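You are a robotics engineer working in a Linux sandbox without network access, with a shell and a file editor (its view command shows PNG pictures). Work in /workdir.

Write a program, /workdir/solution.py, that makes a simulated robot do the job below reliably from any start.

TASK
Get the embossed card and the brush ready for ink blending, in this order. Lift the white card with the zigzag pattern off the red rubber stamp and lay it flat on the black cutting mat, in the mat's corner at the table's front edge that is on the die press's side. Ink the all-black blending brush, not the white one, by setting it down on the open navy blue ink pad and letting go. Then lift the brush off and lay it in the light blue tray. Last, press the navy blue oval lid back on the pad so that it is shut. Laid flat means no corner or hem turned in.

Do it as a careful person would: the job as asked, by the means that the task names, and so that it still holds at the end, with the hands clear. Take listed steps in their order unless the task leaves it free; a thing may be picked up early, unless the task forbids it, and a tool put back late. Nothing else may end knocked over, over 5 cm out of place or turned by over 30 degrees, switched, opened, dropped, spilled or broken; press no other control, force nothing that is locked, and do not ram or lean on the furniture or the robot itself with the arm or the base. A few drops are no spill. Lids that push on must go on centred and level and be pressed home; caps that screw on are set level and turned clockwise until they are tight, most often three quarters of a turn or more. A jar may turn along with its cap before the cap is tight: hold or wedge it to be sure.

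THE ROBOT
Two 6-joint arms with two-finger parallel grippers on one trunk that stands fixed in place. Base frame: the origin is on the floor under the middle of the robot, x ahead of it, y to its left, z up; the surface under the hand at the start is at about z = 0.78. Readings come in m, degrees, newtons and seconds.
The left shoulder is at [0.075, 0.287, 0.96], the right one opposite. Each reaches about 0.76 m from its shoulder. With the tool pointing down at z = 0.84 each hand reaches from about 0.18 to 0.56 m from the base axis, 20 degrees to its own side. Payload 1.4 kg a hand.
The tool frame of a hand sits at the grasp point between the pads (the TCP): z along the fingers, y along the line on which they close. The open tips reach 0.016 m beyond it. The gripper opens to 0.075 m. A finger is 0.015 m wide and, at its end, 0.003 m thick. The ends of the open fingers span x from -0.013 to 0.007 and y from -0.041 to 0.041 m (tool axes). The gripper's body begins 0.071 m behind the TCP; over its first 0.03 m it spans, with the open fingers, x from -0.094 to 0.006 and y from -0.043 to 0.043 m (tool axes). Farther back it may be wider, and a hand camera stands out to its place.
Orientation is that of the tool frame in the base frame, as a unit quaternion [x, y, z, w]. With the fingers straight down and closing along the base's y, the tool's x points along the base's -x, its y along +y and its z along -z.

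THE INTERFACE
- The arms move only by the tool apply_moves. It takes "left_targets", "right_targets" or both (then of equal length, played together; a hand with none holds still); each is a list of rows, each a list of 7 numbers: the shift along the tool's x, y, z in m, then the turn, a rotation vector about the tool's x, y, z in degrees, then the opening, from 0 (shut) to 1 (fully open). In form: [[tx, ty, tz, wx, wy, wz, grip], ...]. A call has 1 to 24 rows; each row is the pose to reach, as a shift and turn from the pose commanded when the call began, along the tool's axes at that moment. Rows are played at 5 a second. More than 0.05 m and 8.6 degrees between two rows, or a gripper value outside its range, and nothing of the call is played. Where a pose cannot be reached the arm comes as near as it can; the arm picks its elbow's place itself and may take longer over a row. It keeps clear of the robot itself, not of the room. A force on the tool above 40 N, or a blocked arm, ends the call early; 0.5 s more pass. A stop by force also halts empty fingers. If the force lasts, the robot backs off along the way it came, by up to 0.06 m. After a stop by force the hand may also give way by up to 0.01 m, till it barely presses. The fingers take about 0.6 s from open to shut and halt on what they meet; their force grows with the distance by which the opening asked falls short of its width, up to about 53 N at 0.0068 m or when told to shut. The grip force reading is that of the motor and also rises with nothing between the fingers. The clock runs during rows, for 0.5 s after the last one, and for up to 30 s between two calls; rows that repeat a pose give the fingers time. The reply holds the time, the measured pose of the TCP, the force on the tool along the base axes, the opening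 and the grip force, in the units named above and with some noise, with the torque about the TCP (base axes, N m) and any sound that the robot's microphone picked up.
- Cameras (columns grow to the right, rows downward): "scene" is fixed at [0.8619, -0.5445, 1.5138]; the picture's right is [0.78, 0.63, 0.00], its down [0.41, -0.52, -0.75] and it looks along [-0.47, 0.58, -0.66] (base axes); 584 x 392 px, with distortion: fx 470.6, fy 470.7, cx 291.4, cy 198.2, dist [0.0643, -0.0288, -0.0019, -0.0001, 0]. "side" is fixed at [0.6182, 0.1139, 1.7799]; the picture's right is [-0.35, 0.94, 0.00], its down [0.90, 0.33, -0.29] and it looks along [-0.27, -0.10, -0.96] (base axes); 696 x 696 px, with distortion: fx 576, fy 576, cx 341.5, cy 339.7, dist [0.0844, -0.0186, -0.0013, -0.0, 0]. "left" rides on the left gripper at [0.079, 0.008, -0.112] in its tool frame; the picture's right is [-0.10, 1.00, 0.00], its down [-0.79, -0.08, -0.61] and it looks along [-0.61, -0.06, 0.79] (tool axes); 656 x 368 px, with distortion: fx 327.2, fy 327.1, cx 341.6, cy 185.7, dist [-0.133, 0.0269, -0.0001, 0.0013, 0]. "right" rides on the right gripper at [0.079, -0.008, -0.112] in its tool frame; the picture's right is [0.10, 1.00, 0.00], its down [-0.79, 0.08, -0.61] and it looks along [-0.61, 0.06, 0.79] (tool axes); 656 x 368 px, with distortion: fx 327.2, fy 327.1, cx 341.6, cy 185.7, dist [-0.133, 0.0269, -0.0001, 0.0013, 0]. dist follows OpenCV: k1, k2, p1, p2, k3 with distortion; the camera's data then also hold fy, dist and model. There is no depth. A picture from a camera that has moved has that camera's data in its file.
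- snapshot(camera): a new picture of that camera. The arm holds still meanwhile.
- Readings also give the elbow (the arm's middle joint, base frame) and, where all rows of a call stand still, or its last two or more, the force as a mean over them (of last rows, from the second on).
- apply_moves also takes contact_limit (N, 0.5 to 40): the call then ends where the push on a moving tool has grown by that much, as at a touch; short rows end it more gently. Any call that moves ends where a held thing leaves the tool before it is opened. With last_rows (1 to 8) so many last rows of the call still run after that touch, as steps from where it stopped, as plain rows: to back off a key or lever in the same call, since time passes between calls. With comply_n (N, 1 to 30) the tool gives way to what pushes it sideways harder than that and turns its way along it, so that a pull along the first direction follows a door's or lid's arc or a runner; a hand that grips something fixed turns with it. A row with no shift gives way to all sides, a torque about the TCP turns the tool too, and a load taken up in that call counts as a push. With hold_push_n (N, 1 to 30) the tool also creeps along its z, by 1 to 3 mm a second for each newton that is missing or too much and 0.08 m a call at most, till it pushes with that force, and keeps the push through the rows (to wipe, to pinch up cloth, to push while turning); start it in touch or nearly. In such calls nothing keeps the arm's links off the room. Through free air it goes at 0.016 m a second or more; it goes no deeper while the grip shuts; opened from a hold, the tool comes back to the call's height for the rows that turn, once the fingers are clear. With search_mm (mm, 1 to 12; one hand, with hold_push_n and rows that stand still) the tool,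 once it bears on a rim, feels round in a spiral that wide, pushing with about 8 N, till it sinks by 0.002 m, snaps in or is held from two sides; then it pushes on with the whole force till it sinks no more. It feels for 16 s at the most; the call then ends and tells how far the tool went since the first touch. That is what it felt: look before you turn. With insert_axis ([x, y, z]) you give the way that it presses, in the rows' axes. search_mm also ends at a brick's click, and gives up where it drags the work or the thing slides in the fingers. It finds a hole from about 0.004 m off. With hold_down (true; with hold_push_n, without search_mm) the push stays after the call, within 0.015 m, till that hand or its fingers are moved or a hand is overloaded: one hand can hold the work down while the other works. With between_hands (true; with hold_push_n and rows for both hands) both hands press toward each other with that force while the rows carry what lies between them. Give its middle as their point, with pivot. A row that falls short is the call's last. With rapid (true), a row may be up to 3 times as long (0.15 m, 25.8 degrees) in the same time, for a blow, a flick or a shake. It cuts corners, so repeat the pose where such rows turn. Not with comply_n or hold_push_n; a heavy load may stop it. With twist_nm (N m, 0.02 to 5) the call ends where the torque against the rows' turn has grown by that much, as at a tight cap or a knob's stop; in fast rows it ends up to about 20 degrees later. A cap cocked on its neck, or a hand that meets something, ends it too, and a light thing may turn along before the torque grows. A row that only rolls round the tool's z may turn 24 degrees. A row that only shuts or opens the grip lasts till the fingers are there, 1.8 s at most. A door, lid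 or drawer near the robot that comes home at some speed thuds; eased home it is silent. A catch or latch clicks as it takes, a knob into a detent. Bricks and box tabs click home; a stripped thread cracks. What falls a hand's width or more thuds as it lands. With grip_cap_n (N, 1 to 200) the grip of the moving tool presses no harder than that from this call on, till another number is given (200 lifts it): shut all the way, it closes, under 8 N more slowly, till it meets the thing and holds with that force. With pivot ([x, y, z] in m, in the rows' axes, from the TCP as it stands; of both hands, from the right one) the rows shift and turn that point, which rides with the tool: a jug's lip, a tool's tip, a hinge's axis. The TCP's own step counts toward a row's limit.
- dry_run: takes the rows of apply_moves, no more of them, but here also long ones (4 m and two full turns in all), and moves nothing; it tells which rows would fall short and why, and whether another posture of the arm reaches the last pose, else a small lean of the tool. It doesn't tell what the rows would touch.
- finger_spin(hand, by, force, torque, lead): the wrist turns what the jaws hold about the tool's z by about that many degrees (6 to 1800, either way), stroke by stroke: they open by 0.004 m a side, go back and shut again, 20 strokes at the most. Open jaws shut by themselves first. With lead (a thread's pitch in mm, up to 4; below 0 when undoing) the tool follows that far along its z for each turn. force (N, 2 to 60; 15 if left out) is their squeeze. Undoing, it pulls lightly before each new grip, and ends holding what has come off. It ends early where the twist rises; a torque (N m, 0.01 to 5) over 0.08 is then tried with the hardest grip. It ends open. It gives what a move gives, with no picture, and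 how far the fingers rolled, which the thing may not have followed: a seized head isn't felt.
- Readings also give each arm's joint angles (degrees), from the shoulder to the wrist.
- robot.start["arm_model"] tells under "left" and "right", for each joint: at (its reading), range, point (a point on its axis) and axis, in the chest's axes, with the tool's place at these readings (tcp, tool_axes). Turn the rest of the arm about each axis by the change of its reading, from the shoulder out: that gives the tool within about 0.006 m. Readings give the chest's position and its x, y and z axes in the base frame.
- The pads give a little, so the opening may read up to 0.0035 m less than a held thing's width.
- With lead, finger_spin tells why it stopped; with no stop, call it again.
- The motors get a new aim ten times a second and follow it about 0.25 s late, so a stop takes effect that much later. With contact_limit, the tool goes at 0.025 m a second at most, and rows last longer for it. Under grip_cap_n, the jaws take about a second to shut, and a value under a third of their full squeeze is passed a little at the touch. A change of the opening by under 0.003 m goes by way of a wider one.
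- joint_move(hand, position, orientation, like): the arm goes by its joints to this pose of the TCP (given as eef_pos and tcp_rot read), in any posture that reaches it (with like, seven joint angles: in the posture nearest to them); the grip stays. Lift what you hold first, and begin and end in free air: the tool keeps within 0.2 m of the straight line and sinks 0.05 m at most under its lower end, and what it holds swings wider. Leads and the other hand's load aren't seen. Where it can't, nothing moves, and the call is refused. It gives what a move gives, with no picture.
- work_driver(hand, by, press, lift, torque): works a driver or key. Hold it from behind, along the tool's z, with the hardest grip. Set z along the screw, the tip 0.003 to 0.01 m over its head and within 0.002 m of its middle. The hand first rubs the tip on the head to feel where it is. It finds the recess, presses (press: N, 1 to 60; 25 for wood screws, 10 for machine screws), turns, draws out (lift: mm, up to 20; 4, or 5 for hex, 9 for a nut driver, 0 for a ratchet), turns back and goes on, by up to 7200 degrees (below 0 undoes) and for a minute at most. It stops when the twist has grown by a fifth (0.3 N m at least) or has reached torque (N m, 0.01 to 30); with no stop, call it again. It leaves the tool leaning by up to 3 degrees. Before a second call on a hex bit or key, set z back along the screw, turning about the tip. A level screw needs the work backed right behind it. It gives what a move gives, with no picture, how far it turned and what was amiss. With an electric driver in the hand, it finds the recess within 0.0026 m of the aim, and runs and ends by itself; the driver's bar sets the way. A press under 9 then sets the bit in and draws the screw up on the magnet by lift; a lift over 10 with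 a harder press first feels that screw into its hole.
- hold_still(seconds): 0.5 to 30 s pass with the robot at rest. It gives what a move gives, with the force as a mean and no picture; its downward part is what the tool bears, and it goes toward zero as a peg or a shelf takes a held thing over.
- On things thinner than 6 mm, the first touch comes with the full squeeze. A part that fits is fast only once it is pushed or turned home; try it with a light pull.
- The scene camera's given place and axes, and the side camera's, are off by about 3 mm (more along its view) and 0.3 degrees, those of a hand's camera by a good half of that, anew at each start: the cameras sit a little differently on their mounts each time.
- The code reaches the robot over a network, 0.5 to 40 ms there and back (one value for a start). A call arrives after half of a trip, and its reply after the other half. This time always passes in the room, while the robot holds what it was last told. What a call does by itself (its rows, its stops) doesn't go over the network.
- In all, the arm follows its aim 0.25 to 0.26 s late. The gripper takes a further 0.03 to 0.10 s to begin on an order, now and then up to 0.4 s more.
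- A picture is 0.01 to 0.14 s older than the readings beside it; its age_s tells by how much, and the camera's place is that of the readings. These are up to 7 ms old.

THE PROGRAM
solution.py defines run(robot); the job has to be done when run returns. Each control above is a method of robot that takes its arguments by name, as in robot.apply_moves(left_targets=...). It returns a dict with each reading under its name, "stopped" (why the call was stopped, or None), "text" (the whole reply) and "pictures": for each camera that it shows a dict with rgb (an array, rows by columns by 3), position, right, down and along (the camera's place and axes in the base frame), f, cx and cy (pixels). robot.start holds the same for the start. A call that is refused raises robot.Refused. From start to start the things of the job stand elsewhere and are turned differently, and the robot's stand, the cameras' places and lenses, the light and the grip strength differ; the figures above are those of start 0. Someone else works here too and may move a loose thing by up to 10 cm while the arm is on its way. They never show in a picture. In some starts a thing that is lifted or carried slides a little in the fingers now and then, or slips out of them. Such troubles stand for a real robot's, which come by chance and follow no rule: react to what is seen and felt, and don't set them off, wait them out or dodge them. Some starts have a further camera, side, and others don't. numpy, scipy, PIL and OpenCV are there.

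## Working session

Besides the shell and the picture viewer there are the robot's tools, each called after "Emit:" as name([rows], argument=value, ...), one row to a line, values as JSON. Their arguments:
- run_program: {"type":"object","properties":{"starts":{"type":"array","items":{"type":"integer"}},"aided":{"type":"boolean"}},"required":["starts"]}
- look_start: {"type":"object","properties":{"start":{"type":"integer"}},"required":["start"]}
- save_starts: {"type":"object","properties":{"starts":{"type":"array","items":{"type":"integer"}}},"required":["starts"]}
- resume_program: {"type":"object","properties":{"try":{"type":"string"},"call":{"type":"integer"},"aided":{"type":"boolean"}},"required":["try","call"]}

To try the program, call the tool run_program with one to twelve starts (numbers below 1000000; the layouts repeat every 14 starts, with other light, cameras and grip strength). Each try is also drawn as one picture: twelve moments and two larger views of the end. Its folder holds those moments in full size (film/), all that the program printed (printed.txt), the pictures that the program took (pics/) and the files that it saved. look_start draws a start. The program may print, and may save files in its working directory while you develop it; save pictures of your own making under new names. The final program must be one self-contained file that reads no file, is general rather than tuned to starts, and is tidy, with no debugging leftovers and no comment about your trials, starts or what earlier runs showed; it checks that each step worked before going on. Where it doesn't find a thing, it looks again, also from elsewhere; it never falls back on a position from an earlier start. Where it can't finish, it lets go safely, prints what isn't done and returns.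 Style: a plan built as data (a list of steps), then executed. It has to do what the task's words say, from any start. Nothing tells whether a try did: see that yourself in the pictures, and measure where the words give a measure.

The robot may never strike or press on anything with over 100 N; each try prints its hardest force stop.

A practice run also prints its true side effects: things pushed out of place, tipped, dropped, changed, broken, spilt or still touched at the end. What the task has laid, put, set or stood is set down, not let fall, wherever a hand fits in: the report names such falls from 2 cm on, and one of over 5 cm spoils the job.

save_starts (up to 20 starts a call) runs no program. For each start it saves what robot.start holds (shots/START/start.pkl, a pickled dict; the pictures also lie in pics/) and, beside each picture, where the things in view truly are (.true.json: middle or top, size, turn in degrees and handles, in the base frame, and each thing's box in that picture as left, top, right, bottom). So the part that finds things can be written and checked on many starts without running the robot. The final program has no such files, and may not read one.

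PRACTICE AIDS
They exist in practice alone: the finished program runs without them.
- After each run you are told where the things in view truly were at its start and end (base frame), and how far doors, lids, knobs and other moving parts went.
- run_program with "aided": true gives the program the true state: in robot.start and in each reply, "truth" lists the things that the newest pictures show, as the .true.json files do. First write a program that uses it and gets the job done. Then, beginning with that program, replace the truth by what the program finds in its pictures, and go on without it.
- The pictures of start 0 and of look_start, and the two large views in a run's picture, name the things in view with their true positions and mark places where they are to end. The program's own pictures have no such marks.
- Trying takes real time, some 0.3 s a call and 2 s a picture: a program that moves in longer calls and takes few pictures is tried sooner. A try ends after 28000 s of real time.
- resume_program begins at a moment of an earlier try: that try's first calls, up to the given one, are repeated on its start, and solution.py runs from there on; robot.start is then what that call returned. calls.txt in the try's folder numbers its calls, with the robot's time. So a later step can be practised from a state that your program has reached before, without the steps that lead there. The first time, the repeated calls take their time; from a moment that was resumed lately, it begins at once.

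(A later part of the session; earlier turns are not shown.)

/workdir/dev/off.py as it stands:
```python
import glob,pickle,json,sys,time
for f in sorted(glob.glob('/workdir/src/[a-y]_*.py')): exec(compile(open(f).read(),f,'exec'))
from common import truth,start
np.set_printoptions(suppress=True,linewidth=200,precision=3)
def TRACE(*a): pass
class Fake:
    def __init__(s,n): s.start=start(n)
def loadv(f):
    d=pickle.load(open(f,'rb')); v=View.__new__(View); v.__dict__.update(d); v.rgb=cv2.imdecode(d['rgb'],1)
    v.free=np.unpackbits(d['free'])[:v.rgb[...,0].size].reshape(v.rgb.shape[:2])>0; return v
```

```bash
cd /workdir; cat runs/013_start1/out.txt | cut -c1-220
```

```text
[0] STEP find the cutting mat 0.0
[4]    search cutting mat 0.6
[4]    fit cutting mat 0.97 0.61 at [ 0.703 -0.105  0.78 ] -0
[4]    search cutting mat 0.58
[4]    fit cutting mat 0.85 0.44 at [ 0.701 -0.099  0.78 ] 0
[4] STEP find the die press's side of the mat 7.9
[6] STEP lift the card off the stamp and lay it on the mat 7.9
[8]    search rubber stamp 0.59
[8]    fit rubber stamp 0.59 1.0 at [0.724 0.12  0.782] 7
[8]    search rubber stamp 0.57
[8]    fit rubber stamp 0.52 1.0 at [0.721 0.128 0.782] 7
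[10]    search card 0.86
[10]    fit card 0.89 1.0 at [0.739 0.067 0.788] 38 ERR [-3.1 -2.5  0.3] 0.1 z [0.789 0.788 0.789 0.789]
[10]    search card 0.88
[10]    fit card 0.89 0.99 at [0.738 0.072 0.788] 38 ERR [-4.5  2.3  0.3] 0.5 z [0.789 0.788 0.789 0.789]
[12] look left [0.4912 0.1399 0.9017] grid [-4.  -4.8  2.3] [1.7  3.11 2.08] off [-0.  -0.1  0.1  3.6  0.7  2. ] mnt [-0.  -0.  -0.4]
[14] look left [0.4904 0.1076 0.8897] grid [ 0.3 -0.9 -0.3] [-0.01  0.11 -0.12] off [ 0.  -0.1 -0.   4.1  0.6  1.9] mnt [ 0.5 -0.3 -0.1]
[16] look left [0.4341 0.164  0.8942] grid [ 1.1 -0.4  0.4] [ 0.   -0.1  -0.15] off [-0.  -0.2 -0.2  4.5  0.6  1.7] mnt [-0.1 -0.2  0.2]
[18] look left [0.5116 0.1722 0.8988] grid [0.  0.  0.1] [-0.03  0.    0.03] off [-0.1 -0.2 -0.2  4.5  0.6  1.8] mnt [-0.   0.2  0.1]
[20] look left [0.4706 0.2038 0.8908] grid [ 0.6 -1.  -1.1] [-0.19  0.05  0.14] off [ 0.1 -0.5 -0.2  4.7  0.6  2.1] mnt [-0.5  0.1 -0.1]
[22] look left [0.6574 0.1486 0.8997]
[22]    fit card 0.81 1.0 at [0.741 0.059 0.788] 38 ERR [ -1.2 -10.5   0.3] 0.3 z [0.789 0.788 0.789 0.789]
[22]    fit rubber stamp 0.54 0.72 at [0.726 0.11  0.782] 7 ERR [ -0.9 -11.9  -0. ] -0.1 tilt 0/0
[22]    search rubber stamp 0.37
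[22] scoop plan [-0.043  0.011  0.   ] 0 1 0
[25]   settle 0 [0.7121 0.0667 0.8192] [ 0.  -1.2 -0.2] [0. 0. 0.] [-2.9, 1.6, 1.8]
[28]   settle 2 [0.7121 0.0667 0.8072] [-1.3 -0.1 -2.4] [-1.9 -0.6 -7.5] [0.9, 0.8, 3.5]
[29]   settle 0 [0.7022 0.0692 0.8062] [-4.1  0.3 -5.1] [-2.6  0.2 -5.1] [8.5, -2.9, -2.6]
[30]   settle 0 [0.6924 0.0717 0.8062] [-4.9 -0.1 -4.8] [-3.2 -0.1 -4.8] [7.3, -1.9, -1.0]
[31]   settle 0 [0.6825 0.0742 0.8062] [-3.7  0.9 -5.3] [-2.4  0.6 -5.3] [11.1, -4.9, -3.1]
[32]   settle 0 [0.6726 0.0767 0.8062] [-4.1  1.  -5. ] [-2.7  0.6 -5. ] [6.1, -2.1, -1.5]
[33]   settle 0 [0.6627 0.0792 0.8062] [-3.6  1.  -4.9] [-2.4  0.7 -4.9] [5.8, -2.2, -1.1]
[37] look left [0.6637 0.141  0.8907]
[37]    fit card 0.0 1.0 at [0.741 0.059 0.788] 38 ERR [ 43.5 -21.2   0. ] 0.6 z [0.789 0.789 0.789 0.789]
[37]    search card 0.66
[37]    fit card 0.77 0.76 at [0.697 0.07  0.788] 38 ERR [ -0.3 -10.5   0. ] 0.5 z [0.789 0.789 0.789 0.789]
[37]    fit rubber stamp 0.66 0.69 at [0.726 0.11  0.782] 7 ERR [ -0.6 -11.7  -0. ] 0.8 tilt 0/0
[37]    search rubber stamp 0.51
[37]    fit rubber stamp 0.67 0.69 at [0.726 0.11  0.782] 7 ERR [ -0.6 -11.7  -0. ] 0.8 tilt 0/0
[37] scoop plan [-0.  0.  0.] 0 1 0
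[40] look left [0.6187 0.1025 0.8626]
[40]    fit card 0.67 0.57 at [0.697 0.07  0.788] 38 ERR [ -0.1 -10.2  -0. ] 0.3 z [0.789 0.789 0.789 0.789]
[40]    search card 0.45
[40]    fit card 0.67 0.57 at [0.697 0.07  0.788] 38 ERR [ -0.1 -10.2  -0. ] 0.3 z [0.789 0.789 0.789 0.789]
[42]   settle 1 [0.6192 0.1021 0.817 ] [-1.1  0.6 -0.9] [ 1.4 -0.2  3.1] [-2.1, -0.1, 1.8]
[44]   settle 1 [0.6204 0.1005 0.804 ] [-0.3 -0.1 -0.6] [ 0.6  0.5 -0.4] [-5.7, 0.6, 4.3]
[45]   settle 0 [0.6247 0.095  0.804 ] [-0.5 -0.7 -0.8] [0. 0. 0.] [-4.1, 1.7, 2.4]
[46]   settle 0 [0.628  0.0908 0.804 ] [-0.4 -0.3 -0.6] [0. 0. 0.] [-4.6, 1.2, 2.7]
[48]   settle 1 [0.6313 0.0866 0.804 ] [-0.1  0.5 -0.3] [ 0.8 -0.2 -0.4] [-5.3, 2.4, 3.1]
[49]   settle 0 [0.6345 0.0823 0.804 ] [ 0.4 -0.5 -0.6] [0. 0. 0.] [-4.6, 1.7, 2.9]
[50] card width 0.0013 at [0.697 0.07  0.788] 38 ERR [-6.9 -4.4 -4.5] -3.7 z [0.799 0.784 0.79  0.801]
[51]   settle 0 [0.6308 0.0872 0.8532] [ 0.4 -0.1  1.7] [0. 0. 0.] [5.2, -1.4, -4.0]
[52] look left [0.6304 0.0873 0.8514]
[52] lifted at [0.697 0.07  0.788] 38 ERR [  2.1 -10.7 -31.3] -5.0 z [0.846 0.799 0.793 0.843]
[55] look left [0.498  0.0636 0.8485]
[55] over at [0.552 0.107 0.782] 90 ERR [ -3.3 -10.3 -35. ] -4.2 z [0.842 0.796 0.792 0.842]
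[56]   settle 0 [0.4977 0.0647 0.8302] [ 1.  -0.2  2.5] [0. 0. 0.] [-0.6, 1.8, 2.0]
[57]   settle 0 [0.4997 0.0647 0.8186] [ 0.6 -0.6 -0.1] [0. 0. 0.] [-0.3, 0.5, -3.0]
[58] look left [0.4992 0.0653 0.8187]
[58] down at [0.552 0.107 0.782] 90 ERR [ -6.1 -10.1 -14.3] -3.2 z [0.809 0.783 0.784 0.813]
[60] look left [0.4999 0.0653 0.8188]
[60] open at [0.552 0.107 0.782] 90 ERR [ -8.1  -9.6 -10.8] -4.4 z [0.807 0.783 0.783 0.802]
[62] look left [0.4997 0.0652 0.8187]
[62] open at [0.552 0.107 0.782] 90 ERR [-5.8 -9.3 -7.5] -3.8 z [0.8   0.783 0.783 0.796]
[64] STEP have the card lie flat in the mat's corner 78.9
[67] look left [0.539  0.1502 0.8991]
[67]    fit card 0.97 0.9 at [0.555 0.106 0.782] 94 ERR [ -1.6 -10.    0. ] -0.0 z [0.783 0.783 0.783 0.783]
[67] mat 0.9180327868852459 at [ 0.705 -0.112  0.78 ] 0 ERR [-0.8 -9.9 -0. ] 0.2 tilt 0/0
[67] card beyond 0.01072221530654989
[67] STEP set the black brush down on the ink pad 82.4
[71]    search black brush 0.86
[71]    fit black brush 0.91 1.0 at [0.241 0.131 0.78 ] -43 ERR [-3.9 -1.4  0. ] -0.3 tilt 0/0
[71]    search black brush 0.84
[71]    fit black brush 0.88 1.0 at [0.235 0.134 0.78 ] -43 ERR [-9.8  1.8  0. ] 0.1 tilt 0/0
[73]    search ink pad 0.95
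[73]    fit ink pad 0.9 1.0 at [ 0.398 -0.037  0.78 ] 95 ERR [-2.9 -2.  -0. ] -0.7 tilt 0/0
[73]    search ink pad 0.93
[73]    fit ink pad 0.86 1.0 at [ 0.395 -0.034  0.78 ] 97 ERR [-6.   0.6 -0. ] 0.8 tilt 0/0
[73] grasp left 0.36 6.0 [ 0.  0. -1.] -1.0
[76] look left [0.3911 0.0226 0.8972]
[76]    fit ink pad 0.94 1.0 at [ 0.398 -0.05   0.78 ] 95 ERR [ -3.2 -15.1  -0. ] -0.6 tilt 0/0
[78] look left [0.2157 0.1522 0.8954]
[78]    fit black brush 0.35 1.0 at [0.243 0.119 0.78 ] -45 ERR [ -2.5 -13.2   0. ] -2.4 tilt 0/0
[78]    search black brush 0.76
[78]    fit black brush 0.85 1.0 at [0.241 0.118 0.78 ] -43 ERR [ -3.9 -14.4   0. ] -0.2 tilt 0/0
[81]   settle 0 [0.2491 0.11   0.825 ] [ 0.  -0.3  0.2] [0. 0. 0.] [0.8, -2.4, 1.2]
[82] look left [0.2491 0.1104 0.8248]
[82]    fit black brush 0.83 0.74 at [0.241 0.117 0.78 ] -43 ERR [ -4.2 -14.5   0. ] -0.1 tilt 0/0
[83]   settle 0 [0.2488 0.1099 0.818 ] [-0.   0.6  0.2] [0. 0. 0.] [-0.2, -0.2, 2.5]
[84]   settle 0 [0.2488 0.1099 0.811 ] [-0.2 -0.1  0.3] [0. 0. 0.] [-0.4, -1.3, 2.0]
[85]   settle 0 [0.2488 0.1099 0.805 ] [ 0.5 -0.6  0.7] [0. 0. 0.] [-0.7, -0.5, 2.3]
[86] width 0.0059
[87]   settle 0 [0.2488 0.1099 0.817 ] [-0.3 -0.3 -0.1] [0. 0. 0.] [-0.3, 0.5, -2.3]
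[88]   settle 0 [0.2488 0.1099 0.841 ] [ 0.  -0.1  0.9] [0. 0. 0.] [0.2, 0.3, -1.3]
[91] look left [ 0.3181 -0.0273  0.8436]
[91]    fit ink pad 0.96 1.0 at [ 0.397 -0.051  0.78 ] 96 ERR [ -3.6 -15.6   0. ] -0.5 tilt 0/0
[94] look left [ 0.3942 -0.0348  0.8437]
[94] in hand 0.4 at [ 0.394 -0.023  0.821] -84 ERR [ -2.3 -11.3   2.8] 1.2 tilt 2/1 change [ 1.   0.5 -2.2  0.   2.  -0.6]
[94]    fit ink pad 0.76 0.7 at [ 0.398 -0.048  0.78 ] 96 ERR [ -2.6 -13.5   0. ] -0.2 tilt 0/0
[94]    search ink pad 0.69
[94]    fit ink pad 0.49 1.0 at [ 0.264 -0.124  0.78 ] 58 ERR [-136.9  -88.8   -0. ] -38.5 tilt 0/0
[95]   settle 0 [ 0.3956 -0.029   0.8265] [0.3 0.6 2.5] [0. 0. 0.] [3.7, -4.6, -0.8]
[96] look left [ 0.3953 -0.0296  0.824 ]
[96] in hand 0.63 at [ 0.395 -0.019  0.803] -84 ERR [-1.  -9.8  5.5] 0.8 tilt 3/8 change [ 2.9  0.8 -5.3  0.1  4.5 -0.1]
[104]   settle 7 [ 0.3949 -0.0309  0.8154] [-0.3 -0.1 -2.8] [ -1.7  -2.2 -10.5] [1.9, -0.9, 4.3]
[105]   settle 0 [ 0.3949 -0.0309  0.8114] [-0.4 -0.2 -3.4] [0. 0. 0.] [-4.1, 2.5, 3.6]
[106] look left [ 0.3953 -0.0308  0.8148]
[106] set at [ 0.395 -0.022  0.789] -85 ERR [ -2.3 -10.1  -1. ] 0.5 tilt 8/8 at [ 0.398 -0.05   0.78 ] 95 ERR [ -3.4 -15.3  -0. ] -0.5 tilt 0/0
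[111] look left [0.3884 0.0412 0.8902]
[111]    fit black brush 0.66 1.0 at [ 0.392 -0.022  0.789] -87 ERR [ -2.4 -10.8  -1.2] 0.8 tilt 9/9
[111]    search black brush 0.56
[111]    fit black brush 0.66 1.0 at [ 0.392 -0.021  0.79 ] -87 ERR [ -2.4 -10.    0.3] 0.8 tilt 9/9
[111]    fit ink pad 0.68 1.0 at [ 0.392 -0.049  0.78 ] 97 ERR [ -2.3 -15.1  -0. ] -0.1 tilt 0/0
[111]    search ink pad 0.68
[111]    fit ink pad 0.66 1.0 at [ 0.392 -0.049  0.78 ] 97 ERR [ -2.3 -15.1  -0. ] -0.1 tilt 0/0
[111] heel [-0.0045 -0.001   0.0153]
[111] STEP lay the brush in the tray 134.9
[115]    search tray 0.94
[115]    fit tray 0.45 1.0 at [ 0.323 -0.329  0.78 ] 14 ERR [-9.5 -5.9 -0. ] 1.5 tilt 0/0
[115]    search tray 0.87
[115]    fit tray 0.85 1.0 at [ 0.329 -0.322  0.78 ] 13 ERR [-2.5  1.4 -0. ] 0.0 tilt 0/0
[115] grasp right 0.0 6.0 [ 0.  0. -1.] 1.0
[117] look right [ 0.4919 -0.3314  0.8998] grid [0.9 1.2 1.8] [ 0.86  0.3  -2.81] off [-0.  -0.1  0.   0.5 -0.6  2.8] mnt [-0.  -0.  -0.3]
[119] look right [ 0.5007 -0.2988  0.8894] grid [ 0.   0.8 -0.4] [-0.06  0.15  0.18] off [-0.1 -0.2 -0.1  1.1 -0.5  2.6] mnt [ 1.4 -0.4 -0. ]
[121] look right [ 0.4265 -0.3269  0.8928] grid [ 0.7  0.7 -0.7] [ 0.03 -0.1  -0.03] off [-0.1 -0.6 -0.1  1.4 -0.6  2.6] mnt [ 1.4 -0.4  0. ]
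[123] look right [ 0.4951 -0.3656  0.8981] grid [ 0.  -0.1  0. ] [ 0.05 -0.01  0.  ] off [-0.1 -0.6 -0.1  1.4 -0.6  2.6] mnt [ 1.5 -0.2  0.1]
[125] look right [ 0.4446 -0.376   0.8926] grid [ 0.4  0.2 -0.2] [-0.02  0.01  0.1 ] off [-0.2 -0.6 -0.1  1.6 -0.7  2.5] mnt [ 1.  -0.5  0.2]
[127] look right [ 0.3011 -0.3453  0.8939]
[127]    fit tray 0.6 0.71 at [ 0.334 -0.321  0.78 ] 13 ERR [ 2.   1.5 -0. ] -0.4 tilt 0/0
[127]    search tray 0.68
[127]    fit tray 0.6 0.71 at [ 0.334 -0.321  0.78 ] 13 ERR [ 2.   1.5 -0. ] -0.4 tilt 0/0
[129] look right [ 0.3931 -0.0357  0.8983]
[129]    fit black brush 0.64 1.0 at [ 0.393 -0.006  0.787] -88 ERR [-0.8  4.7 -3.3] 0.5 tilt 8/9
[129]    search black brush 0.52
[129]    fit black brush 0.65 1.0 at [ 0.393 -0.006  0.789] -87 ERR [-0.8  4.8 -1. ] 0.6 tilt 8/9
[132]   settle 0 [ 0.3937 -0.0132  0.8354] [0.7 0.9 1.5] [0. 0. 0.] [-1.4, -2.8, 0.8]
[133] look right [ 0.393  -0.0141  0.8339]
[133]    fit black brush 0.7 0.95 at [ 0.394 -0.007  0.789] -88 ERR [-0.2  3.5 -0.9] 0.4 tilt 8/9
[133]    search black brush 0.64
[133]    fit black brush 0.7 0.95 at [ 0.394 -0.007  0.789] -88 ERR [-0.2  3.5 -0.9] 0.4 tilt 8/9
[138]   settle 4 [ 0.3942 -0.0144  0.8286] [-1.1 -1.4 -1.5] [-0.   0.4 -0.4] [0.5, 2.0, 1.9]
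[139]   settle 0 [ 0.3942 -0.0144  0.8216] [0.2 0.6 0.3] [0. 0. 0.] [0.2, 1.2, 0.6]
[140]   settle 0 [ 0.3942 -0.0144  0.8156] [-0.2 -0.3 -0.9] [0. 0. 0.] [0.0, 0.8, 1.2]
[141] width 0.0059
[142]   settle 0 [ 0.3942 -0.0144  0.8276] [-0.3  0.2  2.3] [-0.2  0.2  2.3] [8.0, 7.5, -2.5]
[143]   settle 0 [ 0.3944 -0.0182  0.841 ] [-0.5 -0.4  1.7] [0. 0. 0.] [3.4, 5.5, -1.1]
[146] look right [ 0.3213 -0.3277  0.8393]
[146]    fit tray 0.83 0.57 at [ 0.333 -0.322  0.78 ] 13 ERR [ 1.   0.5 -0. ] -0.1 tilt 0/0
[146]    search tray 0.59
[146]    fit tray 0.83 0.57 at [ 0.333 -0.322  0.78 ] 13 ERR [ 1.   0.5 -0. ] -0.1 tilt 0/0
[149] look right [ 0.3214 -0.3281  0.8401]
[149] in hand 0.96 at [ 0.33  -0.322  0.819] -140 ERR [0.8 1.2 1.7] -0.7 tilt 1/2 change [ 0.5 -0.6 -3.7  0.   0.4  0. ]
[149]    fit tray 0.79 0.58 at [ 0.333 -0.322  0.78 ] 13 ERR [ 1.1  0.6 -0. ] -0.2 tilt 0/0
[149]    search tray 0.59
[149]    fit tray 0.8 0.58 at [ 0.333 -0.322  0.78 ] 13 ERR [ 1.1  0.6 -0. ] -0.1 tilt 0/0
[150]   settle 0 [ 0.325  -0.3283  0.8152] [ 0.6 -0.5  0.6] [0. 0. 0.] [0.4, -0.2, 2.9]
[151] look right [ 0.3244 -0.3278  0.8146]
[151] in hand 0.95 at [ 0.333 -0.321  0.794] -140 ERR [0.9 1.4 2.5] -0.2 tilt 2/2 change [-0.3 -0.1 -1.1 -0.  -1.7  0. ]
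[152]   settle 0 [ 0.3252 -0.328   0.8074] [0.9 0.  0.8] [0. 0. 0.] [-6.3, -0.2, 3.0]
[153]   settle 0 [ 0.3252 -0.328   0.8034] [ 0.6 -0.2 -2.9] [0. 0. 0.] [-3.7, 0.1, 5.2]
[154] look right [ 0.3246 -0.3278  0.8064]
[154] set at [ 0.333 -0.322  0.783] -140 ERR [ 1.5  2.  -1. ] 0.7 tilt 0/1 at [ 0.333 -0.322  0.78 ] 13 ERR [ 1.5  1.  -0. ] -0.3 tilt 0/0
[159] look right [ 0.3103 -0.3407  0.8945]
[159]    fit black brush 0.95 1.0 at [ 0.332 -0.323  0.783] -140 ERR [-0.1  1.2 -1. ] -0.3 tilt 0/0
[159]    fit tray 0.56 0.7 at [ 0.332 -0.323  0.78 ] 13 ERR [ 0.2  0.1 -0. ] -0.1 tilt 0/0
[159]    search tray 0.64
[159]    fit tray 0.55 0.7 at [ 0.332 -0.323  0.78 ] 13 ERR [ 0.2  0.1 -0. ] -0.1 tilt 0/0
[159] tray room 0.014714840495222009
[159] STEP press the lid on the ink pad 197.3
[162]    search lid 0.99
[162]    fit lid 0.9 1.0 at [ 0.257 -0.102  0.78 ] 90 ERR [-2.8 -1.7  0. ] -0.1 tilt 0/0
[162]    search lid 0.78
[162]    fit lid 0.88 1.0 at [ 0.255 -0.1    0.78 ] 89 ERR [-5.5 -0.5  0. ] -0.7 tilt 0/0
[162] grasp right 0.3 6.0 [ 0.  0. -1.] -1.0
[165] look right [ 0.3939 -0.0846  0.8983]
[165]    fit ink pad 0.95 1.0 at [ 0.394 -0.03   0.78 ] 97 ERR [ 0.4  3.9 -0. ] 0.2 tilt 0/0
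[167] look right [ 0.258  -0.1366  0.894 ]
[167]    fit lid 0.94 1.0 at [ 0.26  -0.097  0.78 ] 90 ERR [0.1 3.5 0. ] -0.1 tilt 0/0
[170]   settle 0 [ 0.2601 -0.0965  0.819 ] [ 0.6 -0.1  0.5] [0. 0. 0.] [-1.1, -0.4, 1.4]
[171] look right [ 0.2595 -0.0964  0.8185]
[171]    fit lid 0.88 1.0 at [ 0.261 -0.097  0.78 ] 90 ERR [ 0.7  2.9 -0. ] -0.1 tilt 0/0
[175]   settle 3 [ 0.2607 -0.0971  0.812 ] [ 0.2  0.5 -0.4] [2.1 2.5 3.9] [-2.2, -2.2, 0.2]
[176]   settle 0 [ 0.2607 -0.0971  0.805 ] [-0.8 -0.8  0.2] [0. 0. 0.] [0.3, -0.3, 2.6]
[177]   settle 0 [ 0.2607 -0.0971  0.799 ] [-0.  -0.3  0.7] [0. 0. 0.] [2.1, 2.5, 0.3]
[178] width 0.0673
[179]   settle 0 [ 0.2607 -0.0971  0.811 ] [-1.1 -0.  -0.2] [-0.7 -0.  -0.2] [-1.1, 0.8, -3.7]
[180]   settle 0 [ 0.2607 -0.0971  0.835 ] [0.9 0.8 1. ] [0. 0. 0.] [0.6, -0.3, -2.8]
[183] look right [ 0.3112 -0.0575  0.8367]
[183]    fit ink pad 0.95 0.78 at [ 0.395 -0.031  0.78 ] 97 ERR [0.8 2.7 0. ] -0.4 tilt 0/0
[186] look right [ 0.3936 -0.0293  0.8371]
[186] in hand 0.96 at [ 0.394 -0.028  0.819] 97 ERR [-0.1  3.1 -0.3] -0.1 tilt 1/1 change [-1.3 -0.4 -0.6 -0.1 -0.3  0.1]
[186]    fit ink pad 0.27 1.0 at [ 0.396 -0.031  0.78 ] 93 ERR [1.7 3.1 0. ] -4.4 tilt 0/0
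[186]    search ink pad 0.64
[186]    fit ink pad 0.43 0.86 at [0.377 0.024 0.78 ] 55 ERR [-17.1  57.8   0. ] -41.7 tilt 0/0
[188]   settle 1 [ 0.3943 -0.032   0.8174] [ 0.2 -0.   1.2] [ 0.4 -1.2 -0.4] [1.7, 1.5, 1.4]
[189] look right [ 0.3941 -0.032   0.8162]
[189] in hand 0.96 at [ 0.394 -0.031  0.798] 97 ERR [1.3 3.3 0.9] -0.2 tilt 0/0 change [ 0.  -0.  -0.1 -0.   0.1 -0. ]
[192]   settle 2 [ 0.3943 -0.032   0.8104] [ 0.3 -0.1  0.6] [ 0.4 -0.9 -0.1] [-0.4, 0.2, 1.4]
[194]   settle 1 [ 0.3943 -0.032   0.8064] [-0.1 -0.2 -0.8] [-0.1 -0.5 -2. ] [-1.0, -0.1, 1.7]
[195] look right [ 0.3944 -0.0317  0.8071]
[195] set at [ 0.395 -0.031  0.788] 97 ERR [0.6 3.3 0. ] -0.1 tilt 0/0 at [ 0.395 -0.031  0.78 ] 97 ERR [0.6 2.3 0. ] -0.1 tilt 0/0
[200] look right [ 0.3974 -0.061   0.8908]
[200]    fit lid 0.94 1.0 at [ 0.393 -0.031  0.788] 95 ERR [1.8 2.5 0. ] -0.1 tilt 0/0
[200]    fit ink pad 0.42 1.0 at [ 0.401 -0.036  0.78 ] 86 ERR [ 8.7 -1.8  0. ] -10.1 tilt 0/0
[200]    search ink pad 0.73
[200]    fit ink pad 0.54 1.0 at [ 0.387 -0.041  0.78 ] 115 ERR [-5.1 -7.4  0. ] 19.1 tilt 0/0
[204]   settle 0 [ 0.3929 -0.0313  0.821 ] [ 0.4 -0.   0.1] [0. 0. 0.] [0.3, -1.0, 2.0]
[205] press 0.01 [1.7, 2.1, 5.0] [ 0.0009  0.0012 -0.0007]
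[206] press 0.014 [0.8, 1.3, 5.6] [ 0.0012  0.0006 -0.0008]
[207] press 0.018 [0.6, 0.9, 6.4] [ 0.0013  0.0006 -0.001 ]
[208] press 0.022 [-0.8, 0.2, 8.8] [ 0.0017  0.0004 -0.0015]
[209] press 0.026 [3.5, 5.8, 9.7] [ 0.0016  0.0008 -0.0018]
[210] press 0.03 [0.7, 1.6, 11.0] [ 0.0021  0.0005 -0.0025]
[211] REPLY 258.1 ['heard: snap']
[211] press 0.034 [-1.7, 0.2, 11.6] [ 0.0025  0.0004 -0.0032]
[212] press 0.038 [-4.6, -4.0, 13.9] [ 0.0015  0.0011 -0.0035]
[213] press 0.042 [-2.0, -1.3, 14.7] [ 0.0025  0.0004 -0.0038]
[214] press 0.046 [-1.9, -1.3, 16.1] [ 0.0026  0.0005 -0.0041]
[215] press 0.05 [0.7, 2.1, 17.6] [ 0.003   0.0004 -0.0042]
[216] press 0.054 [-2.2, 0.2, 19.7] [ 0.0034  0.0003 -0.0045]
[217] press 0.058 [-3.3, -0.5, 19.7] [ 0.0035  0.0003 -0.0047]
[218] press 0.062 [-4.2, -0.9, 22.2] [ 0.0037  0.0004 -0.005 ]
```

View /workdir/runs/013_start1/film.png

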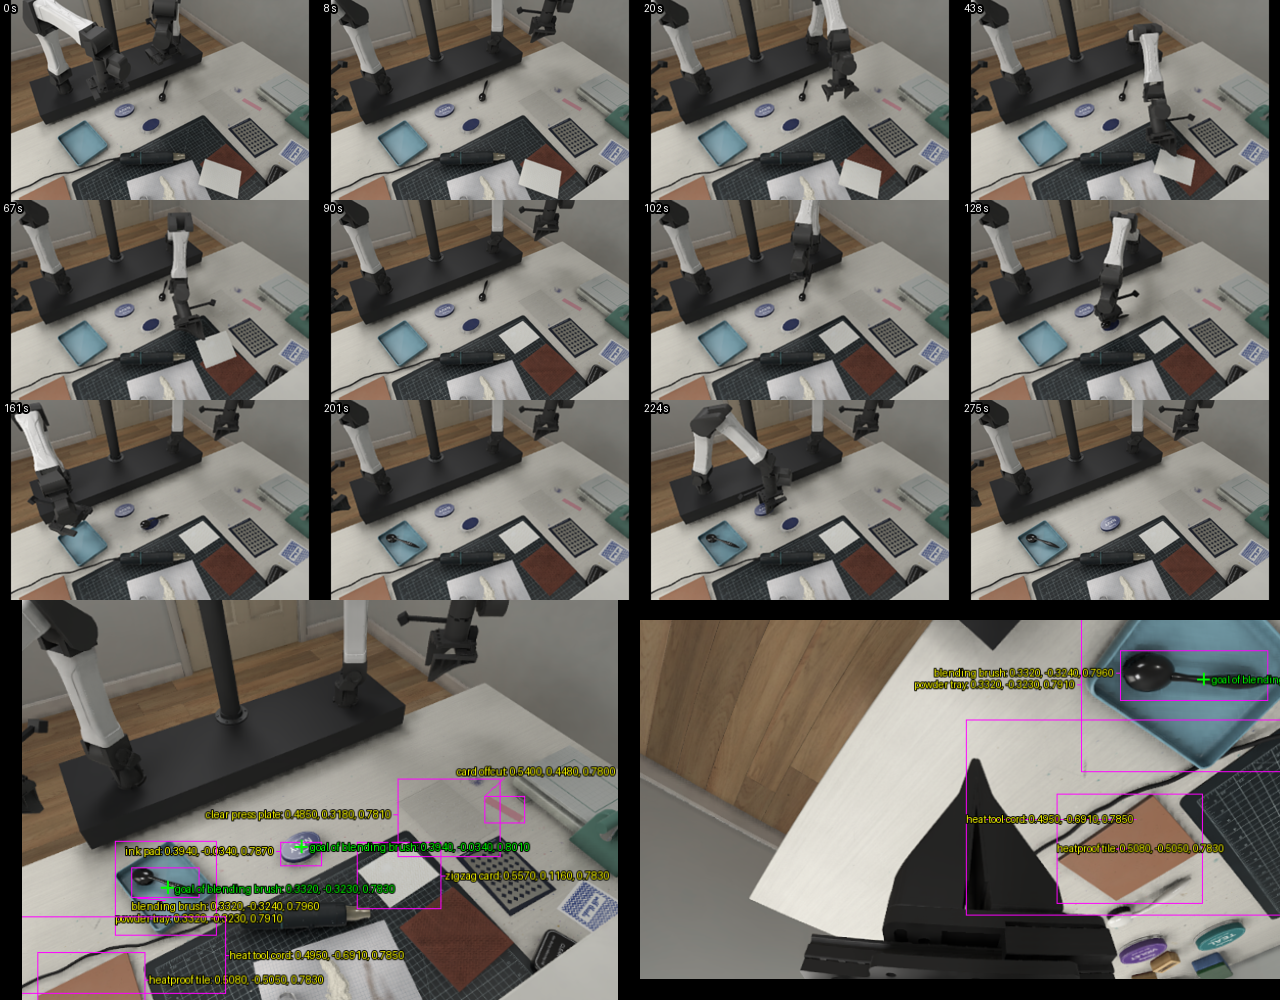

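```bash
cd /workdir/dev; cat vs.py | head -40; python vs.py 013_start1 3 520 v052 v055 v058 v062 v067 v091 v094 v096 v106 v111 v133 v195; sed -n 95,115p ../runs/013_start1/calls.txt | cut -c1-200
```

```text
# vs.py RUN cols width [t] patterns : sheet of saved views, t = overlay truth
from off import *
import os
def toutline(t):
    if 'own_corners' in t: return np.array(t['own_corners'])
    T=flat(*t['centre'][:2],t['foot_top_z'][1],t['yaw']*DEG); a,b=np.array(t['size'][:2])/2
    if 'ink pad' in t['name']:
        k=np.linspace(0,2*np.pi,40); return apply(T,np.c_[a*np.cos(k),b*np.sin(k),0*k])
    if 'brush' in t['name']: T[2,3]=t['centre'][2]+0.003
    return apply(T,[[-a,-b,0],[a,-b,0],[a,b,0],[-a,b,0]])
def draw(im,v,P,col):
    P=np.concatenate([np.linspace(P[i],P[(i+1)%len(P)],6) for i in range(len(P))])
    if (apply(inverse(v.pose),P)[:,2]>0.02).all(): cv2.polylines(im,[(v.project(P)*16).astype(np.int32)],True,col,1,cv2.LINE_AA,4)
def sheet(ims,cols,W,names=None,H=None):
    H=H or W*368//656; out=[]
    for i,im in enumerate(ims):
        k=min(W/im.shape[1],H/im.shape[0]); im=cv2.resize(im,None,fx=k,fy=k,interpolation=cv2.INTER_AREA if k<1 else cv2.INTER_LINEAR)[:H,:W]; c=np.zeros((H,W,3),np.uint8); c[:im.shape[0],:im.shape[1]]=im
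        if names: cv2.putText(c,str(names[i]),(3,H-6),0,0.45,(255,255,0),1)
        out.append(c)
    while len(out)%cols: out.append(out[0]*0)
    cv2.imwrite('/workdir/dev/t.png',np.vstack([np.hstack(out[i:i+cols]) for i in range(0,len(out),cols)])[...,::-1])
if __name__=='__main__':
    run=sorted(glob.glob(f'/workdir/runs/{sys.argv[1]}*'))[0]; pats=sys.argv[4:]; ims=[]; names=[]
    for f in [f for p in pats if p!='t' for f in sorted(glob.glob(f'{run}/v{p}*.pkl'))]:
        v=loadv(f); im=v.rgb.copy()
        if 't' in pats:
            for n in ('ink pad','ink pad lid','blending brush','powder tray','zigzag card'):
                if n in v.truth: draw(im,v,toutline(v.truth[n]),(0,255,0))
        ims.append(im); names.append(os.path.basename(f)[:-4])
    sheet(ims,int(sys.argv[2]),int(sys.argv[3]),names)
95 120.6 s apply_moves
96 120.6 s snapshot
97 122.0 s apply_moves
98 122.9 s apply_moves
99 123.9 s apply_moves
100 124.8 s apply_moves
101 125.7 s apply_moves
102 126.6 s apply_moves
103 127.5 s apply_moves
104 128.5 s apply_moves
105 129.4 s apply_moves
106 129.4 s snapshot
107 130.8 s apply_moves
108 132.5 s apply_moves
109 133.6 s apply_moves
110 134.9 s apply_moves
111 135.0 s snapshot
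112 140.7 s apply_moves
113 142.6 s apply_moves
114 142.6 s snapshot
115 142.6 s snapshotTraceback (most recent call last):
  File "/workdir/dev/vs.py", line 30, in <module>
    sheet(ims,int(sys.argv[2]),int(sys.argv[3]),names)
    ~~~~~^^^^^^^^^^^^^^^^^^^^^^^^^^^^^^^^^^^^^^^^^^^^^
  File "/workdir/dev/vs.py", line 21, in sheet
    cv2.imwrite('/workdir/dev/t.png',np.vstack([np.hstack(out[i:i+cols]) for i in range(0,len(out),cols)])[...,::-1])
                                     ~~~~~~~~~^^^^^^^^^^^^^^^^^^^^^^^^^^^^^^^^^^^^^^^^^^^^^^^^^^^^^^^^^^^^
    return _nx.concatenate(arrs, 0, dtype=dtype, casting=casting)
           ~~~~~~~~~~~~~~~^^^^^^^^^^^^^^^^^^^^^^^^^^^^^^^^^^^^^^^
ValueError: need at least one array to concatenate
```

View /workdir/dev/t.png

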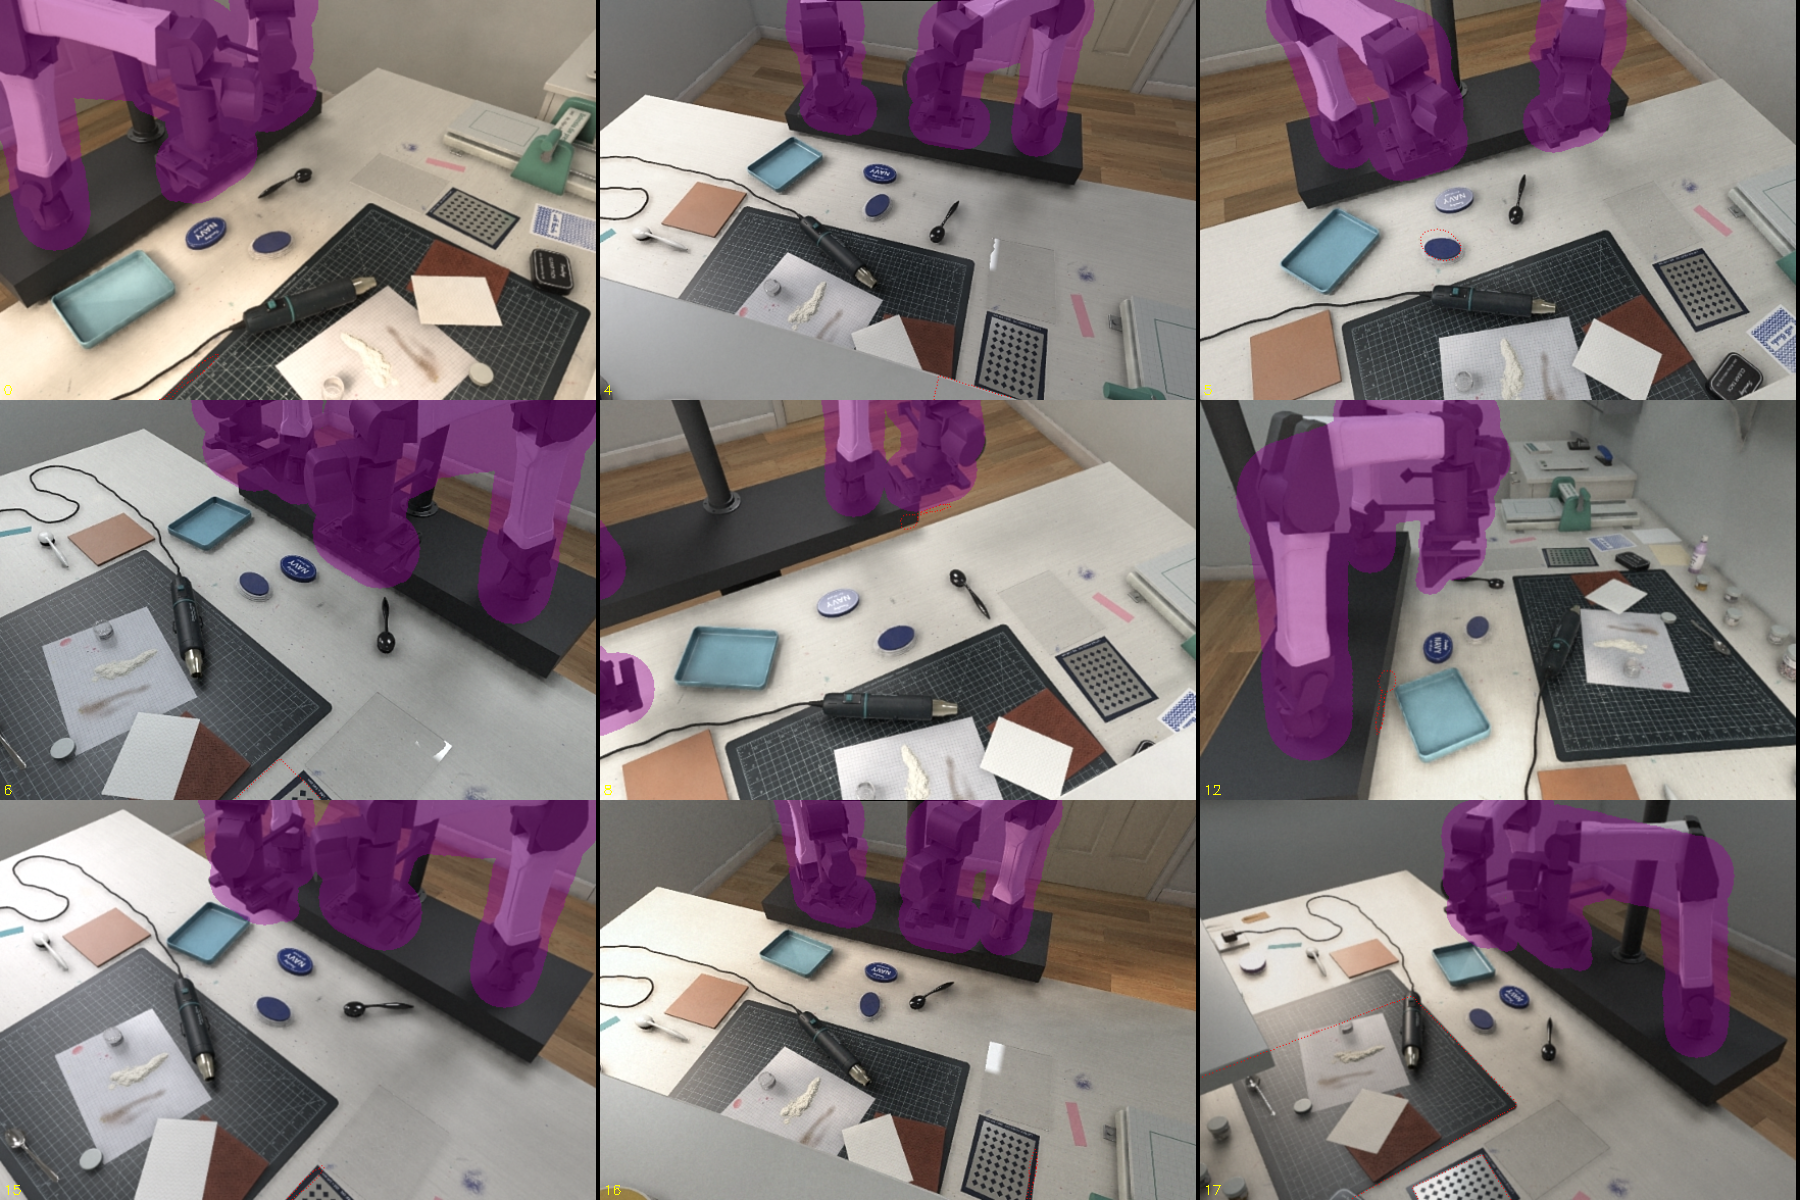

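```bash
cd /workdir/dev; python vs.py 013_start1 3 520 052 055 058 062 067 091 094 096 106 111 133 195
```

```text
(no output)
```

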